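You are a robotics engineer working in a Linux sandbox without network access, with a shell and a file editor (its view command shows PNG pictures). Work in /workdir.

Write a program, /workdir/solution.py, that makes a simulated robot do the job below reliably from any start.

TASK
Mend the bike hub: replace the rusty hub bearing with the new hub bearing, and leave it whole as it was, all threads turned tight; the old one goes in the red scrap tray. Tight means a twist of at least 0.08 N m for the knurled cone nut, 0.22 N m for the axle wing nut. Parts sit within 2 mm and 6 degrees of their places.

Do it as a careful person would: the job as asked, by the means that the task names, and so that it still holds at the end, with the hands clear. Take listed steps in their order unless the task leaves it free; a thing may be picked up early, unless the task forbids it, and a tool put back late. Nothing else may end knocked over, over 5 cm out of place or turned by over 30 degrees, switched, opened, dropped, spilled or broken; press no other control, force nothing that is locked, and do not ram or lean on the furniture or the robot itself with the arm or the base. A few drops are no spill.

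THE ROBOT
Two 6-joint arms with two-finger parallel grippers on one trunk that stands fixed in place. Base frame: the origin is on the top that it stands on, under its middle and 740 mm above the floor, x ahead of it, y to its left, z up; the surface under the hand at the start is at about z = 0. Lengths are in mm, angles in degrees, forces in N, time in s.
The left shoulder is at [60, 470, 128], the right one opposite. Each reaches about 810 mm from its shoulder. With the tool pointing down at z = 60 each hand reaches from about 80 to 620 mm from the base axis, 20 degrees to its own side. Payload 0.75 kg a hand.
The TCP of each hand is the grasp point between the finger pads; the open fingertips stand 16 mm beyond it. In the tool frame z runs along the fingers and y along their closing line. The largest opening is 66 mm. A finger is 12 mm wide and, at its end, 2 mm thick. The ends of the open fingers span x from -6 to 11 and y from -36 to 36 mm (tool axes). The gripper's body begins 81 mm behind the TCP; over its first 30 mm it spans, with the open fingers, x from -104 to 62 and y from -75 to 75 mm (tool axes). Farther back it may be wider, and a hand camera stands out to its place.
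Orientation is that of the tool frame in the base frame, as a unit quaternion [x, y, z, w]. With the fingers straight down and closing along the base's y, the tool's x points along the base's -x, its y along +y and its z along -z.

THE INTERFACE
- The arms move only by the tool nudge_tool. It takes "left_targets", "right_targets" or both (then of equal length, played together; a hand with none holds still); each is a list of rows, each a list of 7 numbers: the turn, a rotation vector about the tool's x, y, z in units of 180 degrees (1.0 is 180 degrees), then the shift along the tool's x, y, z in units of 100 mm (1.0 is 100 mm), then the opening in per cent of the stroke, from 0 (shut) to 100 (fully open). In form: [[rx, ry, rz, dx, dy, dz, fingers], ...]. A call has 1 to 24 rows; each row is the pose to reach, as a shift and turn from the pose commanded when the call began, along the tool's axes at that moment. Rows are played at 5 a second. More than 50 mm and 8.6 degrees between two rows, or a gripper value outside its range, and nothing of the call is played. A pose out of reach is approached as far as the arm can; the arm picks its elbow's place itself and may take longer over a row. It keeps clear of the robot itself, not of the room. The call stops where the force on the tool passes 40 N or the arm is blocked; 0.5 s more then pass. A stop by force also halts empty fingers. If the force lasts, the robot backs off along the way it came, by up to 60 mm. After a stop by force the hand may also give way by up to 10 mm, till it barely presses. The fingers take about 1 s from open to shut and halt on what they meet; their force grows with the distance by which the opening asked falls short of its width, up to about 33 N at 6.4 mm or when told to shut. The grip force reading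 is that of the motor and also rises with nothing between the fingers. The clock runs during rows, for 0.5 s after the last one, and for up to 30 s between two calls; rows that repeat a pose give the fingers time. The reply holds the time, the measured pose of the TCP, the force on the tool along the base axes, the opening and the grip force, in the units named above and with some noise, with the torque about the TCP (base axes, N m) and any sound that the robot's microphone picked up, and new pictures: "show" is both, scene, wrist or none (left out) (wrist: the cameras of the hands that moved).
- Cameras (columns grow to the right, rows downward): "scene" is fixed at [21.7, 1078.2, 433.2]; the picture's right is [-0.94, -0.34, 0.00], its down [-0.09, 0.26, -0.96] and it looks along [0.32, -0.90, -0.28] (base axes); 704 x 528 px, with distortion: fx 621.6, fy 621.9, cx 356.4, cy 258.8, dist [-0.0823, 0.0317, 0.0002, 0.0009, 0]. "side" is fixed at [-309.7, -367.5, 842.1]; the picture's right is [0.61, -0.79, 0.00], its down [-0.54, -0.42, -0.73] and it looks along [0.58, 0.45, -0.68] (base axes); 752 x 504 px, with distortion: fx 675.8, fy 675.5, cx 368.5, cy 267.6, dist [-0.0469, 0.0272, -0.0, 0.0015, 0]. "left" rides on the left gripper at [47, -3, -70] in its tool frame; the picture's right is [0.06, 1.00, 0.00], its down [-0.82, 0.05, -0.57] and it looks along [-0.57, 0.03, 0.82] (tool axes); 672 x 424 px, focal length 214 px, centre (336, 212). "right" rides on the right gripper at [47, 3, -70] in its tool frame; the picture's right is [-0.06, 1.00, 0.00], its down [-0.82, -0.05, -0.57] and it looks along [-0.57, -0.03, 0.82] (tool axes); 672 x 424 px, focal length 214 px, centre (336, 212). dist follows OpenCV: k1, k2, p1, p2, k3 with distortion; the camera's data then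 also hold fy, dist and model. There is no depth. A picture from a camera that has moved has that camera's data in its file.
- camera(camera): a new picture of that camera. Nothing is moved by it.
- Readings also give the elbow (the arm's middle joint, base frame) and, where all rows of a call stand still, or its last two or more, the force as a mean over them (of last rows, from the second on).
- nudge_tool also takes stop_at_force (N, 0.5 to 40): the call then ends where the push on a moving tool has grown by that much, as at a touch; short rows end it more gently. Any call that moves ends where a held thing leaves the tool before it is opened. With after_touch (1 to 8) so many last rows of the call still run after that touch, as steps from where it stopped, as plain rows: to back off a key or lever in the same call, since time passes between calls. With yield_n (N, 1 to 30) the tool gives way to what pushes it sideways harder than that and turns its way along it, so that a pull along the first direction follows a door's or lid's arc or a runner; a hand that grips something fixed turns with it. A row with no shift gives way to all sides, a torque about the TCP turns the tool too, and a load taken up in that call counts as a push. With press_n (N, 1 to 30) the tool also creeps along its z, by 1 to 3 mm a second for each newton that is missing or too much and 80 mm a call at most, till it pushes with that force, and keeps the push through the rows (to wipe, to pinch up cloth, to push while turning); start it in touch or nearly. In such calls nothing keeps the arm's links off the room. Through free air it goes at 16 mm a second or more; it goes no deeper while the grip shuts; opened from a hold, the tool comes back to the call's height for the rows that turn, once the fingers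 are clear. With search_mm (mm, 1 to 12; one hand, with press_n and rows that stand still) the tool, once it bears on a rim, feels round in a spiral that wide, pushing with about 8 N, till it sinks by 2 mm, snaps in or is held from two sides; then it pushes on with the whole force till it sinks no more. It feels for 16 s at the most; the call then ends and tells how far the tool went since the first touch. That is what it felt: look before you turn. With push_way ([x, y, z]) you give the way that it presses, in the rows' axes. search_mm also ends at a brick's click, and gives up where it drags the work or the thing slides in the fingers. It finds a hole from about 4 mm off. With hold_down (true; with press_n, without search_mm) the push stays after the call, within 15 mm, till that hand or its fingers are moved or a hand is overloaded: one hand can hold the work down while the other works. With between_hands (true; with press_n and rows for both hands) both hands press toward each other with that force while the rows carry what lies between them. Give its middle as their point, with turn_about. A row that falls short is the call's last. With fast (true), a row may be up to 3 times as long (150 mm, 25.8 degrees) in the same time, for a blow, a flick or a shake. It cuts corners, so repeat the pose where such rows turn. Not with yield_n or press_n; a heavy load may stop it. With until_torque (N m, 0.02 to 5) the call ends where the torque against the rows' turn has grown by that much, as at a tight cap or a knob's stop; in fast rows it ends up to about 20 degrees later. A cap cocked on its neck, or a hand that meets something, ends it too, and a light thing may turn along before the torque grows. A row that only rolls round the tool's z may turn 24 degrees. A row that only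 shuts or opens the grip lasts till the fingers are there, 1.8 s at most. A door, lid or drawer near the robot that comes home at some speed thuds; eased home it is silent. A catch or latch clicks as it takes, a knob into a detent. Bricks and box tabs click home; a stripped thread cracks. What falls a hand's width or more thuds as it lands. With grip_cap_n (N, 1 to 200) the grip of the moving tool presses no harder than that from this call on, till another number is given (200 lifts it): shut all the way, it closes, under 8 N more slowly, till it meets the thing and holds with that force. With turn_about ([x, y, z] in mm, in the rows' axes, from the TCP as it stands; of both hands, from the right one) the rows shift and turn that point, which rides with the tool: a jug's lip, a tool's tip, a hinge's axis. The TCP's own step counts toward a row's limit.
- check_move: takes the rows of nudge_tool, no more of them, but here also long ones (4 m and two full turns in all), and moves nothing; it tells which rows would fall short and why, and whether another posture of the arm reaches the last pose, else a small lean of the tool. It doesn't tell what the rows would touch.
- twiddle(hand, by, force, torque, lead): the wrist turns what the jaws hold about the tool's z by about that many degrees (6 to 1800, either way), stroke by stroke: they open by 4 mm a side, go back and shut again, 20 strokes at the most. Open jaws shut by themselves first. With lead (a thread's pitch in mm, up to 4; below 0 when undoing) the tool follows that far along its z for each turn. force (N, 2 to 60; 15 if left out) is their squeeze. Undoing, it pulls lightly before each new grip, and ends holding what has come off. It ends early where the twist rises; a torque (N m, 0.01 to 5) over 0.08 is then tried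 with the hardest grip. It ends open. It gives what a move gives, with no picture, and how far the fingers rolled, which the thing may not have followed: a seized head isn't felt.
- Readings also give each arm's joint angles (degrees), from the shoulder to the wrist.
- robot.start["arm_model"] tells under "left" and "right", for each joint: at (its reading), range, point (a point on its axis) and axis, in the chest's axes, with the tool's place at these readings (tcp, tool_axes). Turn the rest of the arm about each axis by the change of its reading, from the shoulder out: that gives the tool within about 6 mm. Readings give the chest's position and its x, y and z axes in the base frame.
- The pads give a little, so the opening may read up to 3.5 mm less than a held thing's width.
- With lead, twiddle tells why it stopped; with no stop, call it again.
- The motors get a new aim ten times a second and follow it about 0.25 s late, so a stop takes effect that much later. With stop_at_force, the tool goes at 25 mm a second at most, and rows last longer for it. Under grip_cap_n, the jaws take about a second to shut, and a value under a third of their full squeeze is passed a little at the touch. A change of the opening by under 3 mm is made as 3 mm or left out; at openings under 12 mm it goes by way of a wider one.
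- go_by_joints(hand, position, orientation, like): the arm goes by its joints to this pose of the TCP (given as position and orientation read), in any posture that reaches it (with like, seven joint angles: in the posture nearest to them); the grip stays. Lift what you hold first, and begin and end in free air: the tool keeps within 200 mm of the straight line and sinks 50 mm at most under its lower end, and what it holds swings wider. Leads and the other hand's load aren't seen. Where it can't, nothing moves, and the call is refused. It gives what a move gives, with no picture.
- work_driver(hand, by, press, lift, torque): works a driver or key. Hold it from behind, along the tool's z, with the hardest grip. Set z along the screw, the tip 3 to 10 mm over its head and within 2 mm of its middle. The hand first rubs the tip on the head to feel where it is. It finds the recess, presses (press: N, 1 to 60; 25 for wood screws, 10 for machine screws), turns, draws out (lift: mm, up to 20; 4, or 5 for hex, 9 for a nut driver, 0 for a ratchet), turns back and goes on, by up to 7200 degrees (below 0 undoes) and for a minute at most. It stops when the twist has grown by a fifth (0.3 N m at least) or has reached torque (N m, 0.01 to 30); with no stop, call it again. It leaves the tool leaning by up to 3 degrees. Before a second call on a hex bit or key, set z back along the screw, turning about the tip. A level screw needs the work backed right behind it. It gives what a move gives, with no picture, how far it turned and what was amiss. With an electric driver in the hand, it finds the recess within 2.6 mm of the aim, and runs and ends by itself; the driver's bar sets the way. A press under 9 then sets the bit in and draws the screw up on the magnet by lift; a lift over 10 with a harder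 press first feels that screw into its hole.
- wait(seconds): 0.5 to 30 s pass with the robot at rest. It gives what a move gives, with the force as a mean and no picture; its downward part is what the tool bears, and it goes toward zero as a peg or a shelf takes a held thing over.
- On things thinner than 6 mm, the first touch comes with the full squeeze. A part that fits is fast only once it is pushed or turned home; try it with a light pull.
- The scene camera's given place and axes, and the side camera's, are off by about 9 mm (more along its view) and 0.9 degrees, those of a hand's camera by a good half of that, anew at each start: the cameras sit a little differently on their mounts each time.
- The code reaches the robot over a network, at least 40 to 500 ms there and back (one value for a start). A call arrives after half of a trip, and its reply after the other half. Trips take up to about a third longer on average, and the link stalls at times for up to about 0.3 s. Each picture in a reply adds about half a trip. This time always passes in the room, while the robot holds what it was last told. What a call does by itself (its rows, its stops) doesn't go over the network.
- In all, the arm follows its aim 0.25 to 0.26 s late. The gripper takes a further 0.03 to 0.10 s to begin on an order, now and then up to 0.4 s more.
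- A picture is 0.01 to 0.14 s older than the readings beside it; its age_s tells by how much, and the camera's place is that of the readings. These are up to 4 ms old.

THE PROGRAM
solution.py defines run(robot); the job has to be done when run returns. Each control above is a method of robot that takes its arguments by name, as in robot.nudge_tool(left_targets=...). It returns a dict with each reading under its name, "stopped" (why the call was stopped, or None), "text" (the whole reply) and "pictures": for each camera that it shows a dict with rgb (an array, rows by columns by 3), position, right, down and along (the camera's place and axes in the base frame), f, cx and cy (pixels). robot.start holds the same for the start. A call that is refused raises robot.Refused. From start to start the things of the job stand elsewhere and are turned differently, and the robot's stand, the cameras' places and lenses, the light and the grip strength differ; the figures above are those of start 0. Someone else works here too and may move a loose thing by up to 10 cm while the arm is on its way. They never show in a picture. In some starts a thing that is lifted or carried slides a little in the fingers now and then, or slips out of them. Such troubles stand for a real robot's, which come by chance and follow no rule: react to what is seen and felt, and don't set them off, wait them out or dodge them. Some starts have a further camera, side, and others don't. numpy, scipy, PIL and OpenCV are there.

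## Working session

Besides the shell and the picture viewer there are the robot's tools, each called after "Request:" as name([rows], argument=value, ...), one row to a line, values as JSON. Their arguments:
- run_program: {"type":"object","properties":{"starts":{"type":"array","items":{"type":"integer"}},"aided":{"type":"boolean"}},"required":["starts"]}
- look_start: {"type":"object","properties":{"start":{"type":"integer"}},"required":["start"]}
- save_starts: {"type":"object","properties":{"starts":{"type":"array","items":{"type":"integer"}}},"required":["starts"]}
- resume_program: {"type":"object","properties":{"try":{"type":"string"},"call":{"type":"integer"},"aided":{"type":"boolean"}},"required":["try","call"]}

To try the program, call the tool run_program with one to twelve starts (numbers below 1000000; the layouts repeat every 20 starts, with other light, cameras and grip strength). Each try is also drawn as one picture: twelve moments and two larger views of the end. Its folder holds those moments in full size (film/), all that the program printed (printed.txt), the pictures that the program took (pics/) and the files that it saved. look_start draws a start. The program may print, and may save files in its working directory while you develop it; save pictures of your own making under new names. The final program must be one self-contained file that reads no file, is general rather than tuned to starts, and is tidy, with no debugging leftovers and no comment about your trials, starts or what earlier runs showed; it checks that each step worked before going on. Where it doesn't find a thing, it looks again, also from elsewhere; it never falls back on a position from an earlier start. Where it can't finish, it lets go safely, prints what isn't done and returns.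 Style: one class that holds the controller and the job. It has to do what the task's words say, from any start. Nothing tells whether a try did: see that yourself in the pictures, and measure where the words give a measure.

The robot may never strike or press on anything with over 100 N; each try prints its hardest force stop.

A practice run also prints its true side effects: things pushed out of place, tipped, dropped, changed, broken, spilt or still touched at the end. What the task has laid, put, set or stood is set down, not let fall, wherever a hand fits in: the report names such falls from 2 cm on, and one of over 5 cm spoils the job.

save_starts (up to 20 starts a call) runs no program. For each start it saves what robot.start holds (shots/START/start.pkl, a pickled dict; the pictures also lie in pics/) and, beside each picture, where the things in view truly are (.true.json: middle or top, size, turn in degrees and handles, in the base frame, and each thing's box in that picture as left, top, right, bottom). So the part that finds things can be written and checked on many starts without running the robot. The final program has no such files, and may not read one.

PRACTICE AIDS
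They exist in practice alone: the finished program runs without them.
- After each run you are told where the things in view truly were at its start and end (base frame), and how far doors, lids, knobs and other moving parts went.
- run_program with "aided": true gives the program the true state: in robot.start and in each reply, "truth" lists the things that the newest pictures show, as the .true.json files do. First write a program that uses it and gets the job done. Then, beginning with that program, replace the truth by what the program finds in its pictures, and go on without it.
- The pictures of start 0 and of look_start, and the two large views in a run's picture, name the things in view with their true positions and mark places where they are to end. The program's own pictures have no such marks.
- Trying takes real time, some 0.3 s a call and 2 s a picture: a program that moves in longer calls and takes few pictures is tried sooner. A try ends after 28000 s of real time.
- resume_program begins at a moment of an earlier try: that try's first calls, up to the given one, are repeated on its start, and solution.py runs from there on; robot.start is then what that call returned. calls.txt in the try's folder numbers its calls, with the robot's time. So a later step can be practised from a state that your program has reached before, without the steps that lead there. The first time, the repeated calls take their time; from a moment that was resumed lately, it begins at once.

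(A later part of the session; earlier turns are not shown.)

```bash
cd /workdir && sed -n 1,420p dev/job.py
```

```text
"""Replaces the bearing of a bike hub that stands upright on its axle.

The left arm does all the work. Its hand camera fits edge models of the parts to find them and, with a
Kalman filter, to calibrate the arm at the hub. Lengths are in mm, angles in degrees.
"""
import re
from types import SimpleNamespace

import cv2
import numpy as np
from scipy import ndimage
from scipy.spatial.transform import Rotation

# ---------------------------------------------------------------- rigid motions

UP = np.array([0.0, 0.0, 1.0])
FINGERS_DOWN = np.diag([-1.0, 1.0, -1.0])


def rot(vector):
    return cv2.Rodrigues(np.asarray(vector, float))[0]


def rotvec(matrix):
    return Rotation.from_matrix(matrix[:3, :3]).as_rotvec()


def pose(place=(0, 0, 0), turn=None):
    frame = np.eye(4)
    frame[:3, 3] = place
    if turn is not None:
        frame[:3, :3] = turn
    return frame


def inverse(frame):
    return pose(-frame[:3, :3].T @ frame[:3, 3], frame[:3, :3].T)


def apply(frame, points):
    return np.asarray(points, float) @ frame[:3, :3].T + frame[:3, 3]


def nudge(step):
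    """A small motion: a shift and a rotation vector."""
    return pose(step[:3], rot(np.radians(step[3:6])))


def step_of(frame):
    return np.r_[frame[:3, 3], np.degrees(rotvec(frame))]


def miss_of(frame, target):
    return np.r_[target[:3, 3] - frame[:3, 3], np.degrees(rotvec(target[:3, :3] @ frame[:3, :3].T))]


def spin(degrees):
    return rot(UP * np.radians(degrees))


def upright(x=0.0, y=0.0, z=0.0, turn=0.0):
    return pose((x, y, z), spin(turn))


def raised(frame, by):
    return pose(frame[:3, 3] + UP * by, frame[:3, :3])


def hand_turn(heading, tilt=0.0):
    """Fingers down, then swung by `tilt` toward `heading`; the camera looks along `heading`."""
    return spin(heading) @ rot([0, -np.radians(tilt), 0]) @ FINGERS_DOWN


def turn_of(frame):
    """The turn of a part, or the heading of the hand."""
    return np.degrees(np.arctan2(-frame[0, 1], frame[1, 1]))


def tilt_of(frame):
    return np.degrees(np.arccos(min(abs(frame[2, 2]), 1)))


def lean_of(frame):
    """How far a part is from standing upright."""
    return np.degrees(np.arccos(np.clip(frame[2, 2], -1, 1)))


def wrap(angle, period=360.0):
    return (angle + period / 2) % period - period / 2


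def unit(vectors):
    return vectors / (np.linalg.norm(vectors, axis=-1, keepdims=True) + 1e-12)


def lattice(*ranges):
    return np.stack(np.meshgrid(*ranges, indexing="ij"), -1).reshape(-1, len(ranges))


def around(reach, step):
    return np.arange(-int(reach / step), int(reach / step) + 1) * float(step)


def flat_grid(reach, step):
    return lattice(around(reach, step), around(reach, step), [0])


# ---------------------------------------------------------------- shapes

def polar(radius, degrees, height):
    angle = np.radians(degrees)
    return np.stack(np.broadcast_arrays(radius * np.cos(angle), radius * np.sin(angle), height), -1)


def ring(radius, count=48, centre=(0, 0)):
    return polar(radius, np.arange(count) * 360 / count, 0)[:, :2] + centre


def oblong(half_x, half_y, centre=(0, 0)):
    return np.array([[1, 1], [-1, 1], [-1, -1], [1, -1]]) * [half_x, half_y] + np.array(centre, float)


def toothed(count, root, tip, root_share, tip_share):
    share = np.tile([-root_share, -tip_share, tip_share, root_share], count)
    return polar(np.tile([root, tip, tip, root], count), (np.repeat(np.arange(count), 4) + share) * 360 / count, 0)[:, :2]


def along_outline(outline, pieces, phase):
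    side = np.roll(outline, -1, 0) - outline
    share = (np.arange(pieces) + phase) / pieces
    points = outline[:, None] + side[:, None] * share[:, None]
    return points.reshape(-1, outline.shape[1]), np.repeat(side, pieces, 0)


def solid(outline, low, high, edges="", pieces=1, taper=1.0, bore=0.0):
    """An upright prism or cone. `edges` names those that show: t top, f far top, b near bottom,
    s sides, h bore."""
    centre = outline.mean(0)
    dense = along_outline(outline, max(1, 256 // len(outline)), 0)[0] - centre
    angle = np.arctan2(dense[:, 1], dense[:, 0])
    order = np.argsort(angle)
    corners = np.vstack([np.insert(outline, 2, low, 1), np.insert(centre + (outline - centre) * taper, 2, high, 1)])
    return dict(outline=outline, low=low, high=high, edges=edges, pieces=pieces, taper=taper, bore=bore,
                centre=centre, angle=angle[order], reach=np.hypot(*dense[order].T), corners=corners)


def lumps_of(shape):
    """The corners of each of a shape's bodies."""
    return [body["corners"] for body in shape if "corners" in body]


def wire(corners, pieces, closed=True):
    """Edges without a body, through points in space."""
    points, sides = along_outline(np.array(corners, float), pieces, 0.5)
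    count = len(points) if closed else -pieces
    return dict(points=points[:count], sides=sides[:count])


def moved(shape, turn, height):
    """The shape turned about its axis and raised."""
    frame = upright(0, 0, height, turn)
    return [dict(points=apply(frame, body["points"]), sides=body["sides"] @ frame[:3, :3].T) if "points" in body else
            solid(body["outline"] @ frame[:2, :2].T, body["low"] + height, body["high"] + height,
                  body["edges"], body["pieces"], body["taper"], body["bore"]) for body in shape]


def body_edges(body, eye):
    """Points on the edges of a body, their directions and whether they face the eye."""
    if "points" in body:
        return [(body["points"], body["sides"], np.ones(len(body["points"]), bool))]
    found = []
    centre, low, high = body["centre"], body["low"], body["high"]
    radius = body["reach"].max()
    slope = radius * (body["taper"] - 1) / (high - low)
    for kind in body["edges"]:
        if kind == "s":
            away, count = eye[:2] - centre, body["pieces"] * 4
            half = np.arccos(np.clip((radius + slope * (eye[2] - low)) / (np.hypot(*away) + 1e-9), -1, 1))
            height = low + (high - low) * (np.arange(count) + 0.5) / count
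            for angle in np.degrees(np.arctan2(away[1], away[0]) + np.array([half, -half])):
                points = polar(radius + slope * (height - low), angle, height) + [*centre, 0]
                found.append((points, np.tile(polar(slope, angle, 1), (count, 1)), np.full(count, half > 0.2)))
            continue
        height = low if kind == "b" else high
        outline = centre + (body["outline"] - centre) * (1 if kind == "b" else body["taper"])
        if kind == "h":
            outline = ring(body["bore"], 32)
        points, sides = along_outline(outline, body["pieces"] if len(outline) not in (32, 48) else 1, 0.5)
        facing = ((eye[:2] - points) * unit(sides[:, ::-1] * [1, -1])).sum(1) > slope * (eye[2] - height)
        shown = {"b": facing, "f": ~facing}.get(kind, np.ones(len(points), bool))
        found.append((np.c_[points, np.full(len(points), height)], np.c_[sides, np.zeros(len(points))], shown))
    return found


def hidden(shape, points, eye, grow=-0.35):
    """Which points the shape hides from the eye; all in the shape's frame."""
    blocked = np.zeros(len(points), bool)
    for body in (body for body in shape if "low" in body):
        low, high = body["low"], body["high"]
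        height = np.linspace(low + 0.05, high - 0.05, int((high - low) / 2) + 2)
        share = (height - points[:, 2:]) / (eye[2] - points[:, 2:] + 1e-9)
        cut = points[:, None, :2] + share[..., None] * (eye[:2] - points[:, None, :2]) - body["centre"]
        radius = np.hypot(cut[..., 0], cut[..., 1])
        reach = np.interp(np.arctan2(cut[..., 1], cut[..., 0]), body["angle"], body["reach"])
        reach = reach * (1 + (body["taper"] - 1) * (height - low) / (high - low))
        walled = (radius > body["bore"] - grow) | (body["bore"] == 0)
        blocked |= ((share > 0) & (share < 1) & (radius < reach + grow) & walled).any(1)
    return blocked


def shape_edges(shape, eye):
    found = [edge for body in shape for edge in body_edges(body, eye)]
    points, sides, shown = (np.concatenate(column) for column in zip(*found))
    points, sides = points[shown], unit(sides[shown])
    shown = ~hidden(shape, points, eye)
    return points[shown], sides[shown]


def finger_edges(gap):
    """The straight outlines of both fingertips in the tool frame."""
    lines = [((8.0, 1.34, 16), (13.5, 13.95, -12), 20), ((7.5, 0, 16), (-1.9, -0.1, 16), 10),
             ((-1.9, -0.1, 16), (-14.9, 3.5, -20), 20)]
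    points, sides = [], []
    for side in (-1, 1):
        for start, end, count in lines:
            way = np.subtract(end, start)
            points.append((start + way * np.linspace(0.12, 0.88, count)[:, None] + [0, gap / 2, 0]) * [1, side, 1])
            sides.append(np.tile(way * [1, side, 1], (count, 1)))
    return np.vstack(points), unit(np.vstack(sides))


def hand_points(gap):
    """Points over the hand in the tool frame: rail, bracket, camera, wrist and fingers."""
    boxes = [(-42, 28, 76, -62, -102), (-106, -40, 25, -92, -140), (30, 64, 16, -64, -98), (-35, 35, 35, -110, -240)]
    points = [lattice(np.linspace(back, front, 5), np.linspace(-side, side, side // 9 + 2), np.linspace(near, far, 3))
              for back, front, side, near, far in boxes]
    for z, back, front, thick in ((16, -3, 9, 3), (2, -8, 11, 9), (-12, -13, 14, 15), (-30, -21, 18, 24), (-48, -29, 22, 34)):
        points.append(lattice((back, front), np.outer((-1, 1), (gap / 2, gap / 2 + thick)).ravel(), (z,)))
    return np.vstack(points)


# ---------------------------------------------------------------- the hub

AXLE_TIP, JOURNAL_TOP = 165.0, 138.0
FOOT = [solid(oblong(35, 54.8), 0, 8, "fb", 20), solid(oblong(19.8, 27.3), 8, 33.3),
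        *(solid(ring(6.3, 6, centre), 8, 12.8, "t", 2) for centre in oblong(23, 43))]
AXLE = [solid(ring(4.7), 55, 128, "s", 4), solid(ring(5), 128, 138), solid(ring(3.7), 138, 163.5, "s", 3),
        solid(ring(3.7), 163.5, AXLE_TIP, "f", taper=0.8)]
STAND = FOOT + [solid(ring(8.8), 33.3, 55)] + AXLE
PLATE_PAINT = [wire(np.c_[oblong(*half), [8] * 4], 8) for half in ((32, 52), (13, 38), (28, 32))]
CONE_PAINT = [wire(polar(radius, np.arange(0, 360, 15), height), 1) for radius, height in ((17.5, 131.3), (13, 144))]
SHELL = [solid(ring(19), 0, 5), solid(ring(28.2), 5, 8.1, "t"), solid(ring(14), 8.1, 49.6),
         solid(ring(28.2), 49.6, 52.65, "t"), solid(ring(19), 52.65, 60), solid(ring(14.15), 60, 72, "th", bore=5.4)]
RIBS = [wire(corners, pieces, closed=False) for middle in (90, 210, 330) for corners, pieces in (
    *((polar(np.array([14.2, 16, 16]), middle + end, np.array([71.5, 71.5, 61])), 4) for end in (-37, 37)),
    *((polar(radius, middle + np.linspace(-33, 33, 13), 72.05), 1) for radius in (14.2, 15.9)))]
SPROCKET = [solid(toothed(16, 29.06, 34.45, 0.34, 0.05), 0, 3.5, "fb", 2, bore=17.13),
            solid(ring(21.8), 3.5, 12, "th", bore=17.13)]
LUGS = [wire(polar(np.array([17.2, 14.6]), middle + side * np.array([11, 13]), 12), 6, closed=False)
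        for middle in (30, 150, 270) for side in (-1, 1)]
WING_BODY = solid(ring(8.63), 0, 10.3, "th", taper=0.915, bore=4.15)
WINGS = [body for side in (-1, 1) for body in (
    wire(np.array([(7.4, 2.2, 10.3), (17.85, 2.2, 19), (17.85, -2.2, 19), (7.4, -2.2, 10.3)]) * [side, 1, 1], 5),
    solid(oblong(2.5, 2.2, (side * 10.5, 0)), 3, 10.8), solid(oblong(5, 2.2, (side * 18, 0)), 8, 15))]


WING_LUMPS = [np.array([(x * side, y, z) for x, z in ((5, 8.3), (17.85, 19), (23, 12.9), (8, 0.4)) for y in (-2.2, 2.2)])
              for side in (-1, 1)]


def part(**figures):
    """A part of the hub.

    seat: its height on the axle; rest: where it is let go there; shoulders: heights at which it may catch on its
    way down. tip: height of the fingertips over its bottom; width, opening: finger gap on it and round it;
    grips: first and step of the headings that suit it; pinch: height, offset and width of the grip that turns it
    over. paint: colour, radius and height of a ring on its top. shape, plain, lumps: its edge model with and
    without what depends on its turn, and its convex pieces; turn_steps: spans and steps in which its turn is
    sought. Nuts have a pitch, the height at which the thread takes, the hand's stroke and a twist to tighten with.
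    """
    plain = figures.get("plain", figures["shape"])
    usual = dict(rest=figures["seat"], shoulders=(AXLE_TIP,), grips=(0, 15), plain=plain, lumps=lumps_of(plain),
                 turn_steps=(), leans=(0, 90), girth=figures["radius"], two_faced=False, winged=False, dark=False, pitch=0.0, entry=0.0, middle=UP * figures["height"] / 2)
    return SimpleNamespace(**(usual | figures))


PARTS = dict(
    old=part(label="rusty bearing", seat=55, radius=14.3, height=9, bore=5.2, two_faced=True,
             tip=-5.0, width=28.2, opening=46, pinch=(4.5, 0, 28.2), paint=("rust", 12, 9),
             shape=[solid(ring(14.3), 0, 9, "bsfh", bore=5.2)]),
    new=part(label="new bearing", seat=55, rest=136, radius=14.3, height=9, bore=5, two_faced=True,
             tip=1.5, width=28.2, opening=44, pinch=(4.5, 0, 28.2), paint=("blue", 10.1, 9),
             shape=[solid(ring(14.3), 0, 8.9, bore=5), solid(ring(11.95), 8.9, 9, "th", bore=8.23)]),
    shell=part(label="hub shell", seat=57, radius=28.2, girth=34, height=72, bore=5.4,
               tip=63.2, width=33.2, opening=50, grips=(30, 60), pinch=(6.5, 0, 53), leans=(0, 90, 180), paint=("grey", 10, 72),
               shape=SHELL + RIBS, plain=SHELL, turn_steps=((120, 3),)),
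    sprocket=part(label="sprocket", seat=117, shoulders=(129,), radius=34.5, height=12, bore=17, leans=(0, 180), dark=True,
                  tip=4.8, width=41.8, opening=58, pinch=(3.5, 24.5, 20), paint=("grey", 19.5, 12),
                  shape=SPROCKET + LUGS, plain=[solid(ring(34.5), 0, 3.5, bore=17.13), solid(ring(21.8), 3.5, 12, bore=17.13)],
                  lumps=lumps_of([solid(ring(32), 0, 3.5), SPROCKET[1]]), turn_steps=((22.5, 2.5), (360, 22.5))),
    cone=part(label="cone nut", seat=129, shoulders=(AXLE_TIP, 138), radius=19.7, height=15, bore=5.1, leans=(0, 111, 180),
              tip=4.8, width=28.8, opening=44, pinch=(2.5, 0, 38.5), paint=("gold", 10, 15),
              shape=[solid(ring(19.72), 0, 2.2, "fb"), solid(ring(14.85), 2.2, 15, "th", bore=5.14)],
              pitch=1.0, entry=135, stroke=320, twist=0.24),
    spacer=part(label="spacer", seat=144, radius=10.8, height=12, bore=4.5, two_faced=True, dark=True,
                tip=2.5, width=20.4, opening=38, pinch=(6, 0, 20.4), paint=("grey", 7.8, 12),
                shape=[solid(ring(10.75), 0, 12, "bsf", bore=4.5)]),
    wing=part(label="wing nut", seat=156, radius=23, girth=11, height=19, bore=4.1, leans=(0, 98, 120, 180), winged=True,
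              tip=2.5, width=15.2, opening=60, grips=(0, 180), pinch=(13, 0, 44.5), paint=("grey", 6, 10.3),
              shape=[WING_BODY] + WINGS, plain=[WING_BODY], lumps=[WING_BODY["corners"]] + WING_LUMPS,
              turn_steps=((180, 5),), pitch=1.25, entry=163.6, stroke=180, twist=0.42))
BEARINGS = ["old", "new"]
OVER_BEARING = ["shell", "sprocket", "cone", "spacer", "wing"]
TRAY = SimpleNamespace(half=np.array([70, 55]), rim=25, floor=4)

# ---------------------------------------------------------------- pictures


def project(view, points):
    """Pixels of points given in the camera's frame."""
    return points[..., :2] / np.maximum(points[..., 2:], 1e-3) * view.f + view.centre


def sample(view, mask, points):
    """A mask at points given in the camera's frame; what is out of sight counts as unset."""
    column, row = np.moveaxis(np.clip(project(view, points) + 0.5, 0, np.array(mask.shape[::-1]) - 1).astype(int), -1, 0)
    return (mask * view.clear)[row, column] * (points[..., 2] > 10)


def colour_masks(rgb):
    """Sorts the pixels by their colour, measured against that of the green table; "light" is their log brightness."""
    level = np.log(cv2.GaussianBlur(rgb.astype(np.float32), (0, 0), 0.8) + 6)
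    measures = np.dstack([level[..., 1] - level[..., 0], level[..., 1] - level[..., 2], level[..., 1]])
    green = (measures[..., 0] > 0.08) & (measures[..., 1] > 0.2)
    over_red, over_blue, light = np.moveaxis(measures - (np.median(measures[green], 0) if green.any() else 0), -1, 0)
    table = (over_red > -0.15) & (over_red < 0.2) & (over_blue > -0.17) & (over_blue < 0.3) & (rgb.min(2) < 215)
    return dict(table=table, light=light, glare=~table & ((rgb.max(2) > 230) | (light > 0.45)),
                worn=(over_red > -0.4) & (over_red < 0) & (np.abs(over_blue - 0.05) < 0.17) & (np.abs(light) < 0.4),
                grey=~table & (np.hypot(over_red + 0.26, over_blue + 0.22) < 0.2), blue=over_blue < -0.44,
                gold=(over_red < -0.3) & (over_blue > 0.2), red=(over_red < -0.75) & (over_blue < 0.1),
                rust=(over_red < -0.36) & (over_red > -0.85) & (np.abs(over_blue) < 0.3))


def stress_hue(colours):
    """Relative colours with hue stressed over brightness, so that shadows count little."""
    grey = colours.mean(-1, keepdims=True)
    return (colours - grey) * 2.0 + grey * 0.6


def make_view(picture, joints, gap):
    soft = cv2.GaussianBlur(picture["rgb"].astype(np.float32) + 12, (0, 0), 0.6)
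    softer = cv2.GaussianBlur(stress_hue(np.log(soft)), (0, 0), 1.0)
    return SimpleNamespace(soft=soft, slopes=[cv2.Sobel(softer, -1, 1 - k, k) / 8 for k in (0, 1)],
                           colours=colour_masks(picture["rgb"]), evidence={}, f=picture["f"], joints=joints, gap=gap,
                           centre=np.array([picture["cx"], picture["cy"]]) - 0.5)


def edge_profiles(view, pixels, normals, span, step=0.5):
    """The strength of colour change across each point, for offsets along its normal."""
    offsets = np.arange(-span - step, span + step * 1.5, step)
    colours = 0
    for aside in (-0.8, 0, 0.8):
        at = pixels[:, None] + normals[:, None] * offsets[:, None] + aside * normals[:, None, ::-1] * [-1, 1]
        colours += cv2.remap(view.soft, at.astype(np.float32), None, cv2.INTER_CUBIC, borderMode=cv2.BORDER_REPLICATE)
    colours = stress_hue(colours / colours.mean(1, keepdims=True))
    return offsets[1:-1], np.linalg.norm(colours[:, 2:] - colours[:, :-2], axis=2) / (2 * step)


def edge_pixels(view, frame, points, sides):
    pixels = project(view, apply(frame, points))
    return pixels, unit((project(view, apply(frame, points + sides * 0.1)) - pixels)[:, ::-1] * [1, -1])


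def fit_edges(view, outline, frame, cover, guess=None, spans=(4, 3, 2)):
    """Moves a model onto the edges in a picture.

    The model is expected at `frame` in the camera's frame, with covariance `cover`; `outline(frame)` gives
    its visible edge points and their directions. Returns the step from there, the information gained on
    it and the share of points that lie on an edge.
    """
    step = np.zeros(6) if guess is None else step_of(inverse(frame) @ guess)
    prior, gained = np.linalg.inv(cover), np.zeros((6, 6))
    for span in spans + (None,):
        points, sides = outline(frame @ nudge(step))
        if len(points) < 12:
            return step, gained, 0.0
        pixels, normals = edge_pixels(view, frame @ nudge(step), points, sides)
        offsets, strength = edge_profiles(view, pixels, normals, span or 2)
        if span is None:
            matched = (np.abs(offsets[strength.argmax(1)]) <= 1) & (strength.max(1) > 0.05)
            view.drawn.append((pixels, matched))  # DEV
            return step, gained, matched.mean()
        slopes = np.stack([((project(view, apply(frame @ nudge(step + d), points)) - pixels) * normals).sum(1) * 1e3
                           for d in np.eye(6) * 1e-3], 1)
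        appeal = (strength ** 3 / (strength ** 2 + 0.15 ** 2) / (strength.max(1, keepdims=True) + 1e-6)) ** 2
        move = np.zeros(6)
        for width in np.geomspace(span * 0.6, max(span * 0.2, 0.6), 8):
            weight = appeal * np.exp(-0.5 * ((offsets - (slopes @ move)[:, None]) / width) ** 2)
            total = weight.sum(1) + 1e-9
            trust = total / (total + 0.5) / (width * 1.5) ** 2
            gained = slopes.T @ (slopes * trust[:, None])
            move = np.linalg.solve(gained + prior, slopes.T @ (trust * (weight @ offsets) / total) - prior @ step)
        step = step + move


def best_placing(view, outline, frames, shifts, paint=None, favours=1.0):
    """Of all frames and shifts, both in the camera's frame, the pair that puts a model best on the edges.

    `paint` gives a colour and a function from a frame to the points that should have it; `favours` weighs the frames.
    """
    best, top = frames[0], 0.0
    for frame, favour in zip(frames, np.broadcast_to(favours, len(frames))):
        points, sides = outline(frame)
        if len(points) < 12:
            continue
        normals = edge_pixels(view, frame, points, sides)[1].astype(np.float32)
        at = project(view, apply(frame, points) + shifts[:, None]).astype(np.float32)
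        across = sum(cv2.remap(view.slopes[k], at, None, cv2.INTER_LINEAR) * normals[:, k, None] for k in (0, 1))
        score = np.minimum(np.linalg.norm(across, axis=2), 0.15).mean(1) * favour
        if paint:
```

```bash
cd /workdir && sed -n 420,800p dev/job.py
```

```text
        if paint:
            spots = apply(frame, paint[1](frame)[0]) + shifts[:, None]
            score += 0.12 * sample(view, view.colours[paint[0]], spots).sum(1) / max(spots.shape[1], 1)
        if score.max() > top:
            best, top = pose(shifts[score.argmax()]) @ frame, score.max()
    return best


def silhouette(outlines, corner, size):
    """A picture of this corner and size, in which the convex hulls of some sets of pixels are filled."""
    canvas = np.zeros(size[::-1], np.uint8)
    for outline in outlines:
        hull = cv2.convexHull(np.round(np.clip(outline - corner, -2e3, 2e3) * 16).astype(np.int32))
        cv2.fillConvexPoly(canvas, hull, 255, cv2.LINE_8, 4)
    return canvas.astype(np.float32) / 255


def place_silhouette(view, evidence, this, frame, blur, reach):
    """Slides a part's silhouette over the evidence for it. Returns the best score and the shift in pixels."""
    middle = apply(frame, this.middle)
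    if middle[2] < 50 or not sample(view, view.clear, middle):
        return 0.0, np.zeros(2)
    outlines = [project(view, apply(frame, lump)) for lump in this.lumps]
    corner = np.vstack(outlines).min(0).astype(int) - int(2.5 * blur)
    size = np.vstack(outlines).max(0).astype(int) + int(2.5 * blur) + 2 - corner
    ends = [project(view, apply(frame, polar(this.bore, np.arange(0, 360, 20), z))) for z in (0, this.paint[2])]
    body = silhouette(outlines, corner, size) * (1 - silhouette(ends[:1], corner, size) * silhouette(ends[1:], corner, size))
    rim = body - cv2.GaussianBlur(body, (0, 0), blur)
    slack = int(reach * view.f / middle[2]) + 1
    patch = cv2.getRectSubPix(evidence, (size + 2 * slack).tolist(), (corner + (size - 1) / 2).tolist())
    scores = cv2.matchTemplate(patch, 0.75 * rim / np.abs(rim).sum() + 0.25 * body / body.sum(), cv2.TM_CCORR)
    _, best, _, at = cv2.minMaxLoc(scores)
    return best, np.subtract(at, slack)


def turns_at(this, leans, step=20):
    """Turns in which a part leans by these angles, all ways round, about `step` degrees apart."""
    return [spin(heading) @ rot([np.radians(lean), 0, 0]) for lean in leans
            for heading in np.linspace(0, 360, int(360 / step * max(np.sin(np.radians(lean)), this.winged)) + 1, endpoint=False)]


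def all_turns(this):
    """Turns that point a part's axis all ways."""
    if this.winged:
        return [turn @ rot([0, np.radians(tip), 0]) for turn in turns_at(this, range(0, 181, 30), 30) for tip in (0, -30, 30)]
    return turns_at(this, range(0, 91 if this.two_faced else 181, 18))


# ---------------------------------------------------------------- the robot

JOINTS = [0, 1, 3, 4, 5, 6]
SLACK = np.array([0.15, 0.65, 0.35, 0.18, 0.25, 0.15])
ROLL_END = 162.0
SWING = 14.0
RIGHT_HAND_REST = np.array([300.0, -470.0, 325.0])
SURVEY_PLACES = np.array([(160, 160), (170, 320), (300, 40), (150, -20), (320, 200), (250, -150)])
CRUISE_HEIGHT = 197.0
REACH, EASY_REACH = 740.0, 575.0
LOOSE_SPREAD, TRUST = (2, 2, 1, 0.3, 0.3), 0.03
GRIP_TILTS = (0, 8, 15, 22, 28, 38, 46, -15, -28, -38, -44)

# The filter's state: joint offsets, joint sag, camera mount, arm base, the hub's x, y and turn, and a rest
# that holds only near the present posture.
OFFSET, SAG, MOUNT, BASE, HUB, LOCAL = (slice(*ends) for ends in ((0, 6), (6, 12), (12, 18), (18, 24), (24, 27), (27, 33)))
SPREAD = np.r_[[1.5] * 6, 0.01, 0.3, 0.4, 1, 1, 0.01, 7, 7, 7, 0.6, 0.6, 0.6, 0.1, 0.1, 4, 0.3, 0.3, 0.01,
               20, 20, 4, 0.8, 0.8, 0.8, 0.15, 0.15, 0.15]

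# The map of heights over the table: first cell, cell size and cell count along x, y and z.
MAP_START, MAP_STEP, MAP_SIZE = np.array([-140, -400, 0]), np.array([4, 4, 8]), (180, 240, 36)
MAP_CELLS = (lattice(np.arange(MAP_SIZE[0]), np.arange(MAP_SIZE[1])) * MAP_STEP[:2] + MAP_START[:2]).reshape(*MAP_SIZE[:2], 2)
TRUNK = [((0, 0), 46, 85)] + [((-0.5 * (top - 100), 0), 28, top) for top in range(120, 300, 30)]


class HubMender:
    """Controls the left arm and does the job. A step that fails raises RuntimeError and is tried again."""

    def __init__(self, robot):
        self.robot, self.reply = robot, robot.start
        model, chest = robot.start["arm_model"]["left"], np.array(robot.start["chest position"])
        self.home = np.array(model["at"])[JOINTS]
        self.limits = np.array(model["range"])[JOINTS]
        self.pivots = np.array(model["point"])[JOINTS] + chest
        self.axes = unit(np.array(model["axis"])[JOINTS])
        self.home_tool = pose(model["tcp"] + chest, Rotation.from_matrix(np.transpose(model["tool_axes"])).as_matrix())
        picture = robot.start["pictures"]["left"]
        axes = Rotation.from_matrix(np.transpose([picture[key] for key in ("right", "down", "along")])).as_matrix()
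        self.given_mount = inverse(self.read_pose("left")) @ pose(picture["position"], axes)
        self.state, self.cover = np.zeros(len(SPREAD)), np.diag(SPREAD ** 2)
        self.joints = self.filtered_at = self.read_joints()
        self.slack, self.opening = SLACK.copy(), 66.0
        self.resync()
        self.stack = {name: PARTS[name].seat for name in ["old"] + OVER_BEARING}
        self.turns, self.first_turns, self.loose, self.tight = {}, {}, {}, set()
        self.held = self.grasp = self.first_grasp = self.tray = self.heights = self.fixed_rooms = None
        self.width, self.idle_twist, self.failures, self.last_place = 0.0, 0.05, 0, None
        self.first_views, self.doubted = [], []
        self.steps = [("survey", None), *(("remove", name) for name in OVER_BEARING[::-1] + ["old"]),
                      *(("install", name) for name in ["new"] + OVER_BEARING), ("discard", "old")]

    # ------------------------------------------------------------ arm model

    def chain(self, joints):
        """The tool's pose as the robot reads it, with each joint's pivot and axis."""
        turn, shift, pivots, axes = np.eye(3), np.zeros(3), [], []
        for pivot, axis, angle in zip(self.pivots, self.axes, np.radians(joints - self.home)):
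            pivots.append(turn @ pivot + shift)
            axes.append(turn @ axis)
            local = rot(axes[-1] * angle)
            turn, shift = local @ turn, local @ (shift - pivots[-1]) + pivots[-1]
        return pose(shift, turn) @ self.home_tool, np.array(pivots), np.array(axes)

    def jacobian(self, joints):
        tool, pivots, axes = self.chain(joints)
        return np.vstack([np.radians(np.cross(axes, tool[:3, 3] - pivots).T), axes.T])

    def weight_torques(self, joints):
        tool, pivots, axes = self.chain(joints)
        centres = np.array([(pivots[1] + pivots[2]) / 2, (pivots[2] + pivots[4]) / 2, apply(tool, (-8, 0, -120))])
        weights = np.array([0.8, 0.7, 0.9]) * 9.81e-3 * (np.arange(6)[:, None] <= [1, 2, 5])
        return ((np.cross(centres - pivots[:, None], -UP) * axes[:, None]).sum(2) * weights).sum(1)

    def tool_at(self, joints, state=None):
        """Where the tool truly is at these joint readings."""
        state = self.state if state is None else state
        tool = nudge(state[BASE]) @ self.chain(joints + state[OFFSET] + state[SAG] * self.weight_torques(joints))[0]
        return pose(tool[:3, 3] + state[LOCAL][:3], rot(np.radians(state[LOCAL][3:])) @ tool[:3, :3])

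    def mount(self, state=None):
        return self.given_mount @ nudge((self.state if state is None else state)[MOUNT])

    def in_camera(self, view, frame=None, state=None):
        """A frame of the room as the camera of a view sees it."""
        room = inverse(self.tool_at(view.joints, state) @ self.mount(state))
        return room if frame is None else room @ frame

    def solve(self, target, joints):
        joints = np.array(joints, float)
        for _ in range(30):
            miss = miss_of(self.tool_at(joints), target)
            if np.abs(miss).max() < 0.02:
                inside = (joints > self.limits[:, 0] + 3).all() and (joints < self.limits[:, 1] - 3).all()
                return joints if inside and joints[2] > 23 and abs(joints[3]) < 85 and joints[4] > 12 else None
            change = np.linalg.lstsq(self.jacobian(joints), miss, rcond=None)[0]
            joints += change * min(1, 20 / (np.abs(change).max() + 1e-9))
        return None

    def outward(self, place):
        """The heading from the shoulder to a place; there the wrist is in the middle of its roll."""
        return np.degrees(np.arctan2(*(place[:2] - self.pivots[0][:2])[::-1]))

    def stretch(self, target):
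        """How far a pose takes the wrist beyond an easy reach; there the joints' friction reads as a large force."""
        wrist = apply(target @ inverse(self.home_tool), self.pivots[4])
        return max(np.linalg.norm(wrist - self.pivots[1]) - EASY_REACH, 0)

    def reach(self, target):
        outward = self.outward(target[:3, 3])
        roll = wrap(turn_of(target) - outward)
        for seed in (roll, roll - 360 * np.sign(roll)):
            joints = self.solve(target, [-outward, 10, 70, 0, 70, seed])
            if joints is not None:
                return joints
        return None

    # ------------------------------------------------------------ readings

    def read_pose(self, hand):
        return pose(self.reply[f"{hand}_position"], Rotation.from_quat(self.reply[f"{hand}_orientation"]).as_matrix())

    def read_joints(self):
        """The joint readings, made finer by the reading of the tool's place."""
        joints = np.array(self.reply["left_joint angles"])[JOINTS]
        slopes = self.jacobian(joints)[:3]
        miss = self.reply["left_position"] - self.chain(joints)[0][:3, 3]
        return joints + slopes.T @ np.linalg.solve(slopes @ slopes.T + 6 * np.eye(3), miss)

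    @property
    def tool(self):
        return self.tool_at(self.joints)

    @property
    def gap(self):
        return self.reply["left_finger_gap"]

    @property
    def axle(self):
        return self.state[HUB][:2]

    @property
    def held_height(self):
        return (self.tool @ self.grasp)[2, 3]

    # ------------------------------------------------------------ motion

    def resync(self):
        self.order, self.aimed = self.joints.copy(), self.joints.copy()
        self.bias, self.lag, self.way = np.zeros((3, 6))

    def rows(self, orders, unwrapped=False):
        steps = [step_of(inverse(self.chain(self.order)[0]) @ self.chain(order)[0]) for order in orders]
        for last, step in zip(steps, steps[1:]) if unwrapped else ():
            if np.linalg.norm(step[3:] - last[3:]) > 200:
                step[3:] -= 360 * unit(step[3:])
        return [[*(step[3:] / 180), *(step[:3] / 100), min(self.opening / 66, 1) * 100] for step in steps]

    def play(self, orders, opening=None, free=True, **options):
        """Plays joint orders as rows; `free` says that the hand touches nothing on the way.

        Returns False where a nut's twist ends the move, or the fingers slide off a part that is still on the axle.
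        """
        self.opening = self.opening if opening is None else opening
        fine = [self.order]
        for order in orders:
            step = step_of(inverse(self.chain(fine[-1])[0]) @ self.chain(order)[0])
            rolls = np.abs(order - fine[-1])[:5].max() < 1e-6
            count = int(max(np.linalg.norm(step[:3]) / 44, np.abs(order - fine[-1])[5] / 23 if rolls
                            else np.linalg.norm(step[3:]) / 8)) + 1
            fine += list(np.linspace(fine[-1], order, count + 1)[1:])
        for first in range(1, len(fine), 24):
            piece, expected, way = fine[first:first + 24], self.joints, np.zeros(6)
            self.reply = self.robot.nudge_tool(left_targets=self.rows(piece), **options)
            self.joints, self.order = self.read_joints(), piece[-1]
            stop = self.reply["stopped"] or ""
            short = np.array(re.findall(r"short by ([\d.]+) mm and ([\d.]+) degrees", self.reply["text"]), float)
            if stop or short.size:
                self.resync()
                if "torque" in stop or ("left the tool" in stop and not self.held):
                    return False
                if stop or short.max() > 8:
                    raise RuntimeError(stop or "the arm fell short")
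                free = False
        for order in piece:
            dragged = np.clip(expected, order - self.bias - self.slack, order - self.bias + self.slack)
            expected, way = dragged, np.where(np.abs(dragged - expected) > 0.01, np.sign(dragged - expected), way)
        self.lag, self.way = np.clip(expected - self.joints, -0.7, 0.7), way
        if free:
            self.learn_lag()
        return True

    def learn_lag(self):
        """Learns each joint's offset and dead band from how far it lagged in the last move."""
        self.bias = np.clip(self.bias + 0.9 * self.lag, -2, 2)
        self.slack = np.clip(self.slack + 0.06 * self.lag * self.way, SLACK / 2, SLACK * 2)

    def line(self, target, start, pace=30.0):
        """Joint angles along the straight way from a posture to a pose."""
        first = self.tool_at(start)
        way = miss_of(first, target)
        count = int(max(np.linalg.norm(way[:3]) / pace, np.linalg.norm(way[3:]) / 6)) + 1
        path = [start]
        for step in np.outer(np.arange(1, count + 1) / count, way):
            path.append(self.solve(pose(first[:3, 3] + step[:3], rot(np.radians(step[3:])) @ first[:3, :3]), path[-1]))
            if path[-1] is None:
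                raise RuntimeError("a pose is out of reach")
        return path[1:]

    def follow(self, path, **options):
        """Plays a path, leading each joint by its dead band."""
        ways = np.clip(np.diff([self.aimed] + path, axis=0) / 0.03, -1, 1)
        self.aimed = path[-1]
        orders = [joints + self.bias + self.slack * way for joints, way in zip(path, ways)]
        return self.play(orders + orders[-1:], **options)

    def go(self, target, pace=30.0, **options):
        return self.follow(self.line(target, self.aimed, pace), **options)

    def rise(self, by, pace=15.0):
        self.aimed = self.joints.copy()
        self.follow(self.climb(self.joints, self.tool[2, 3] + by, pace))

    def cruise_height(self):
        """The height of the tool at which it and its load pass over the hub."""
        return CRUISE_HEIGHT + max(18, np.linalg.norm(self.grasp[:3, 3]) if self.held else 0)

    def climb(self, joints, height, pace=30.0):
        """Joint angles straight up from a posture to a height, or as far toward it as the arm reaches."""
        path, frame = [joints], self.tool_at(joints)
        rise = height - frame[2, 3]
        for by in np.linspace(0, rise, int(rise / pace) + 2)[1:] if rise > 4 else ():
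            joints = self.solve(raised(frame, by), path[-1])
            if joints is None:
                break
            path.append(joints)
        return path

    def route(self, target):
        """A path up, across and down to a pose, clear of tall things and of the robot itself; else None."""
        end, choices = self.reach(target), []
        for high in self.cruise_height() + np.array([0, 50, 110]) if end is not None else ():
            up, down = self.climb(self.joints, high), self.climb(end, high)
            dense = [self.chain(joints)[0] for joints in np.linspace(up[-1], down[-1], 9)]
            steps = np.array([miss_of(*pair) for pair in zip(dense, dense[1:])]) / [36, 36, 36, 7.5, 7.5, 7.5]
            count = int(8 * np.linalg.norm(steps.reshape(-1, 3), axis=1).max()) + 1
            for bow in (0, 12, -12):
                way = np.linspace(up[-1], down[-1], count + 1)
                way[:, 0] += bow * np.sin(np.linspace(0, np.pi, count + 1))
                across = [self.climb(joints, high)[-1] for joints in way[1:-1]]
                room = [self.tall_room(joints) for joints in [up[-1], down[-1]] + across]
                choices.append((min(min(room) - min(*room[:2], 25), -3), up[1:] + across + down[::-1]))
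                if choices[-1][0] == -3 and self.allowed(choices[-1][1]):
                    return choices[-1][1]
        tight = sorted((choice for choice in choices if choice[0] < -3), key=lambda choice: -choice[0])
        return next((path for _, path in tight if self.allowed(path)), None)

    def tall_room(self, joints):
        """How far the hand is from the tall things on the table."""
        if self.fixed_rooms is None:
            return np.inf
        points = apply(self.tool_at(joints), hand_points(66))
        return self.room_at(self.fixed_rooms, points[points[:, 2] < MAP_STEP[2] * MAP_SIZE[2]]).min(initial=np.inf)

    def allowed(self, path):
        """Asks the robot whether it would follow a path that comes near its trunk or its shoulder."""
        places = np.array([self.tool_at(joints)[:2, 3] for joints in path])
        if min(np.linalg.norm(places - post, axis=1).min() for post in (0, self.pivots[0][:2])) > 190:
            return True
        rows = self.rows(path[::-(len(path) // 24 + 1)][::-1], unwrapped=True)
        return "short" not in self.robot.check_move(left_targets=rows)["text"]

    def travel(self, target, opening=None):
        path = self.route(target)
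        if path is None:
            raise RuntimeError("a pose is out of reach")
        self.aimed = self.joints.copy()
        self.follow(path, opening=opening)

    def look_down_on(self, place, side=0.0, height=250.0):
        """A view of a place on the table, from as nearly above it as the arm reaches; else None."""
        heading = self.outward(place) + side
        poses = [pose(polar(-back, heading, height) + [*place, 0], hand_turn(heading, tilt))
                 for tilt, back in ((0, 0), (15, 85), (25, 150), (35, 220))]
        for above in sorted(poses, key=self.stretch):
            joints = self.reach(above)
            if joints is not None and self.tall_room(joints) > 10 and self.route(above):
                self.travel(above, None if self.held else 66)
                return self.look()
        return None

    def settle(self, target, within=1.0, height=1.0, tries=6):
        """Creeps onto a pose in single steps, each time with the fewest joints that will do."""
        scale = np.array([within, within, height, 0.8, 0.8, 1.5])
        for attempt in range(tries + 1):
            miss = miss_of(self.tool, target) / scale
            self.aimed = self.joints.copy()
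            if max(np.hypot(*miss[:2]), *np.abs(miss[2:])) < 1 + 0.12 * attempt:
                return True
            if attempt == tries:
                return False
            slopes, choices = self.jacobian(self.joints) / scale[:, None], []
            lead = self.order - self.bias - self.joints
            for chosen in lattice(*[(0, 1)] * 6)[1:]:
                change = np.linalg.lstsq(slopes * chosen, miss, rcond=None)[0] * chosen
                reverses = change * lead < np.abs(change) * self.slack / 2
                doubt = slopes * chosen * np.where(reverses, 0.05 + 0.2 * self.slack, 0.05)
                choices.append((((slopes @ change - miss) ** 2).sum() + (doubt ** 2).sum(), change))
            change = min(choices, key=lambda choice: choice[0])[1]
            eased = np.clip(lead, -0.7 * self.slack, 0.7 * self.slack)
            self.play([self.joints + self.bias + np.where(change != 0, change + self.slack * np.sign(change), eased)])

    def fingers(self, opening):
        self.play([self.order], opening, free=False)

    def let_go(self, opening):
        """Takes the push off and opens the fingers, at least till they are clear of what they hold."""
        opening = min(max(opening, self.gap + 12 * (self.opening == 0)), 66)
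        self.aimed = self.joints.copy()
        self.follow([self.joints], opening=opening, free=False)
        if self.gap < opening - 4:
            self.fingers(opening)
        self.held = None

    def roll(self, angle, rise=0.0, pace=22.5, **options):
        count = max(int(np.ceil(abs(angle) / pace)), 1)
        change = np.linalg.solve(self.jacobian(self.joints), [0, 0, rise, 0, 0, 0]) * (np.arange(6) < 5)
        self.aimed = self.aimed + change + [0, 0, 0, 0, 0, angle]
        orders = [self.order + [0, 0, 0, 0, 0, angle * (k + 1) / count] for k in range(count)]
        if rise:
            orders = orders[:count // 2] + [order + change for order in [self.order, *orders][count // 2:]]
        return self.play(orders, free=False, **options)

    def clear_right_hand(self):
```

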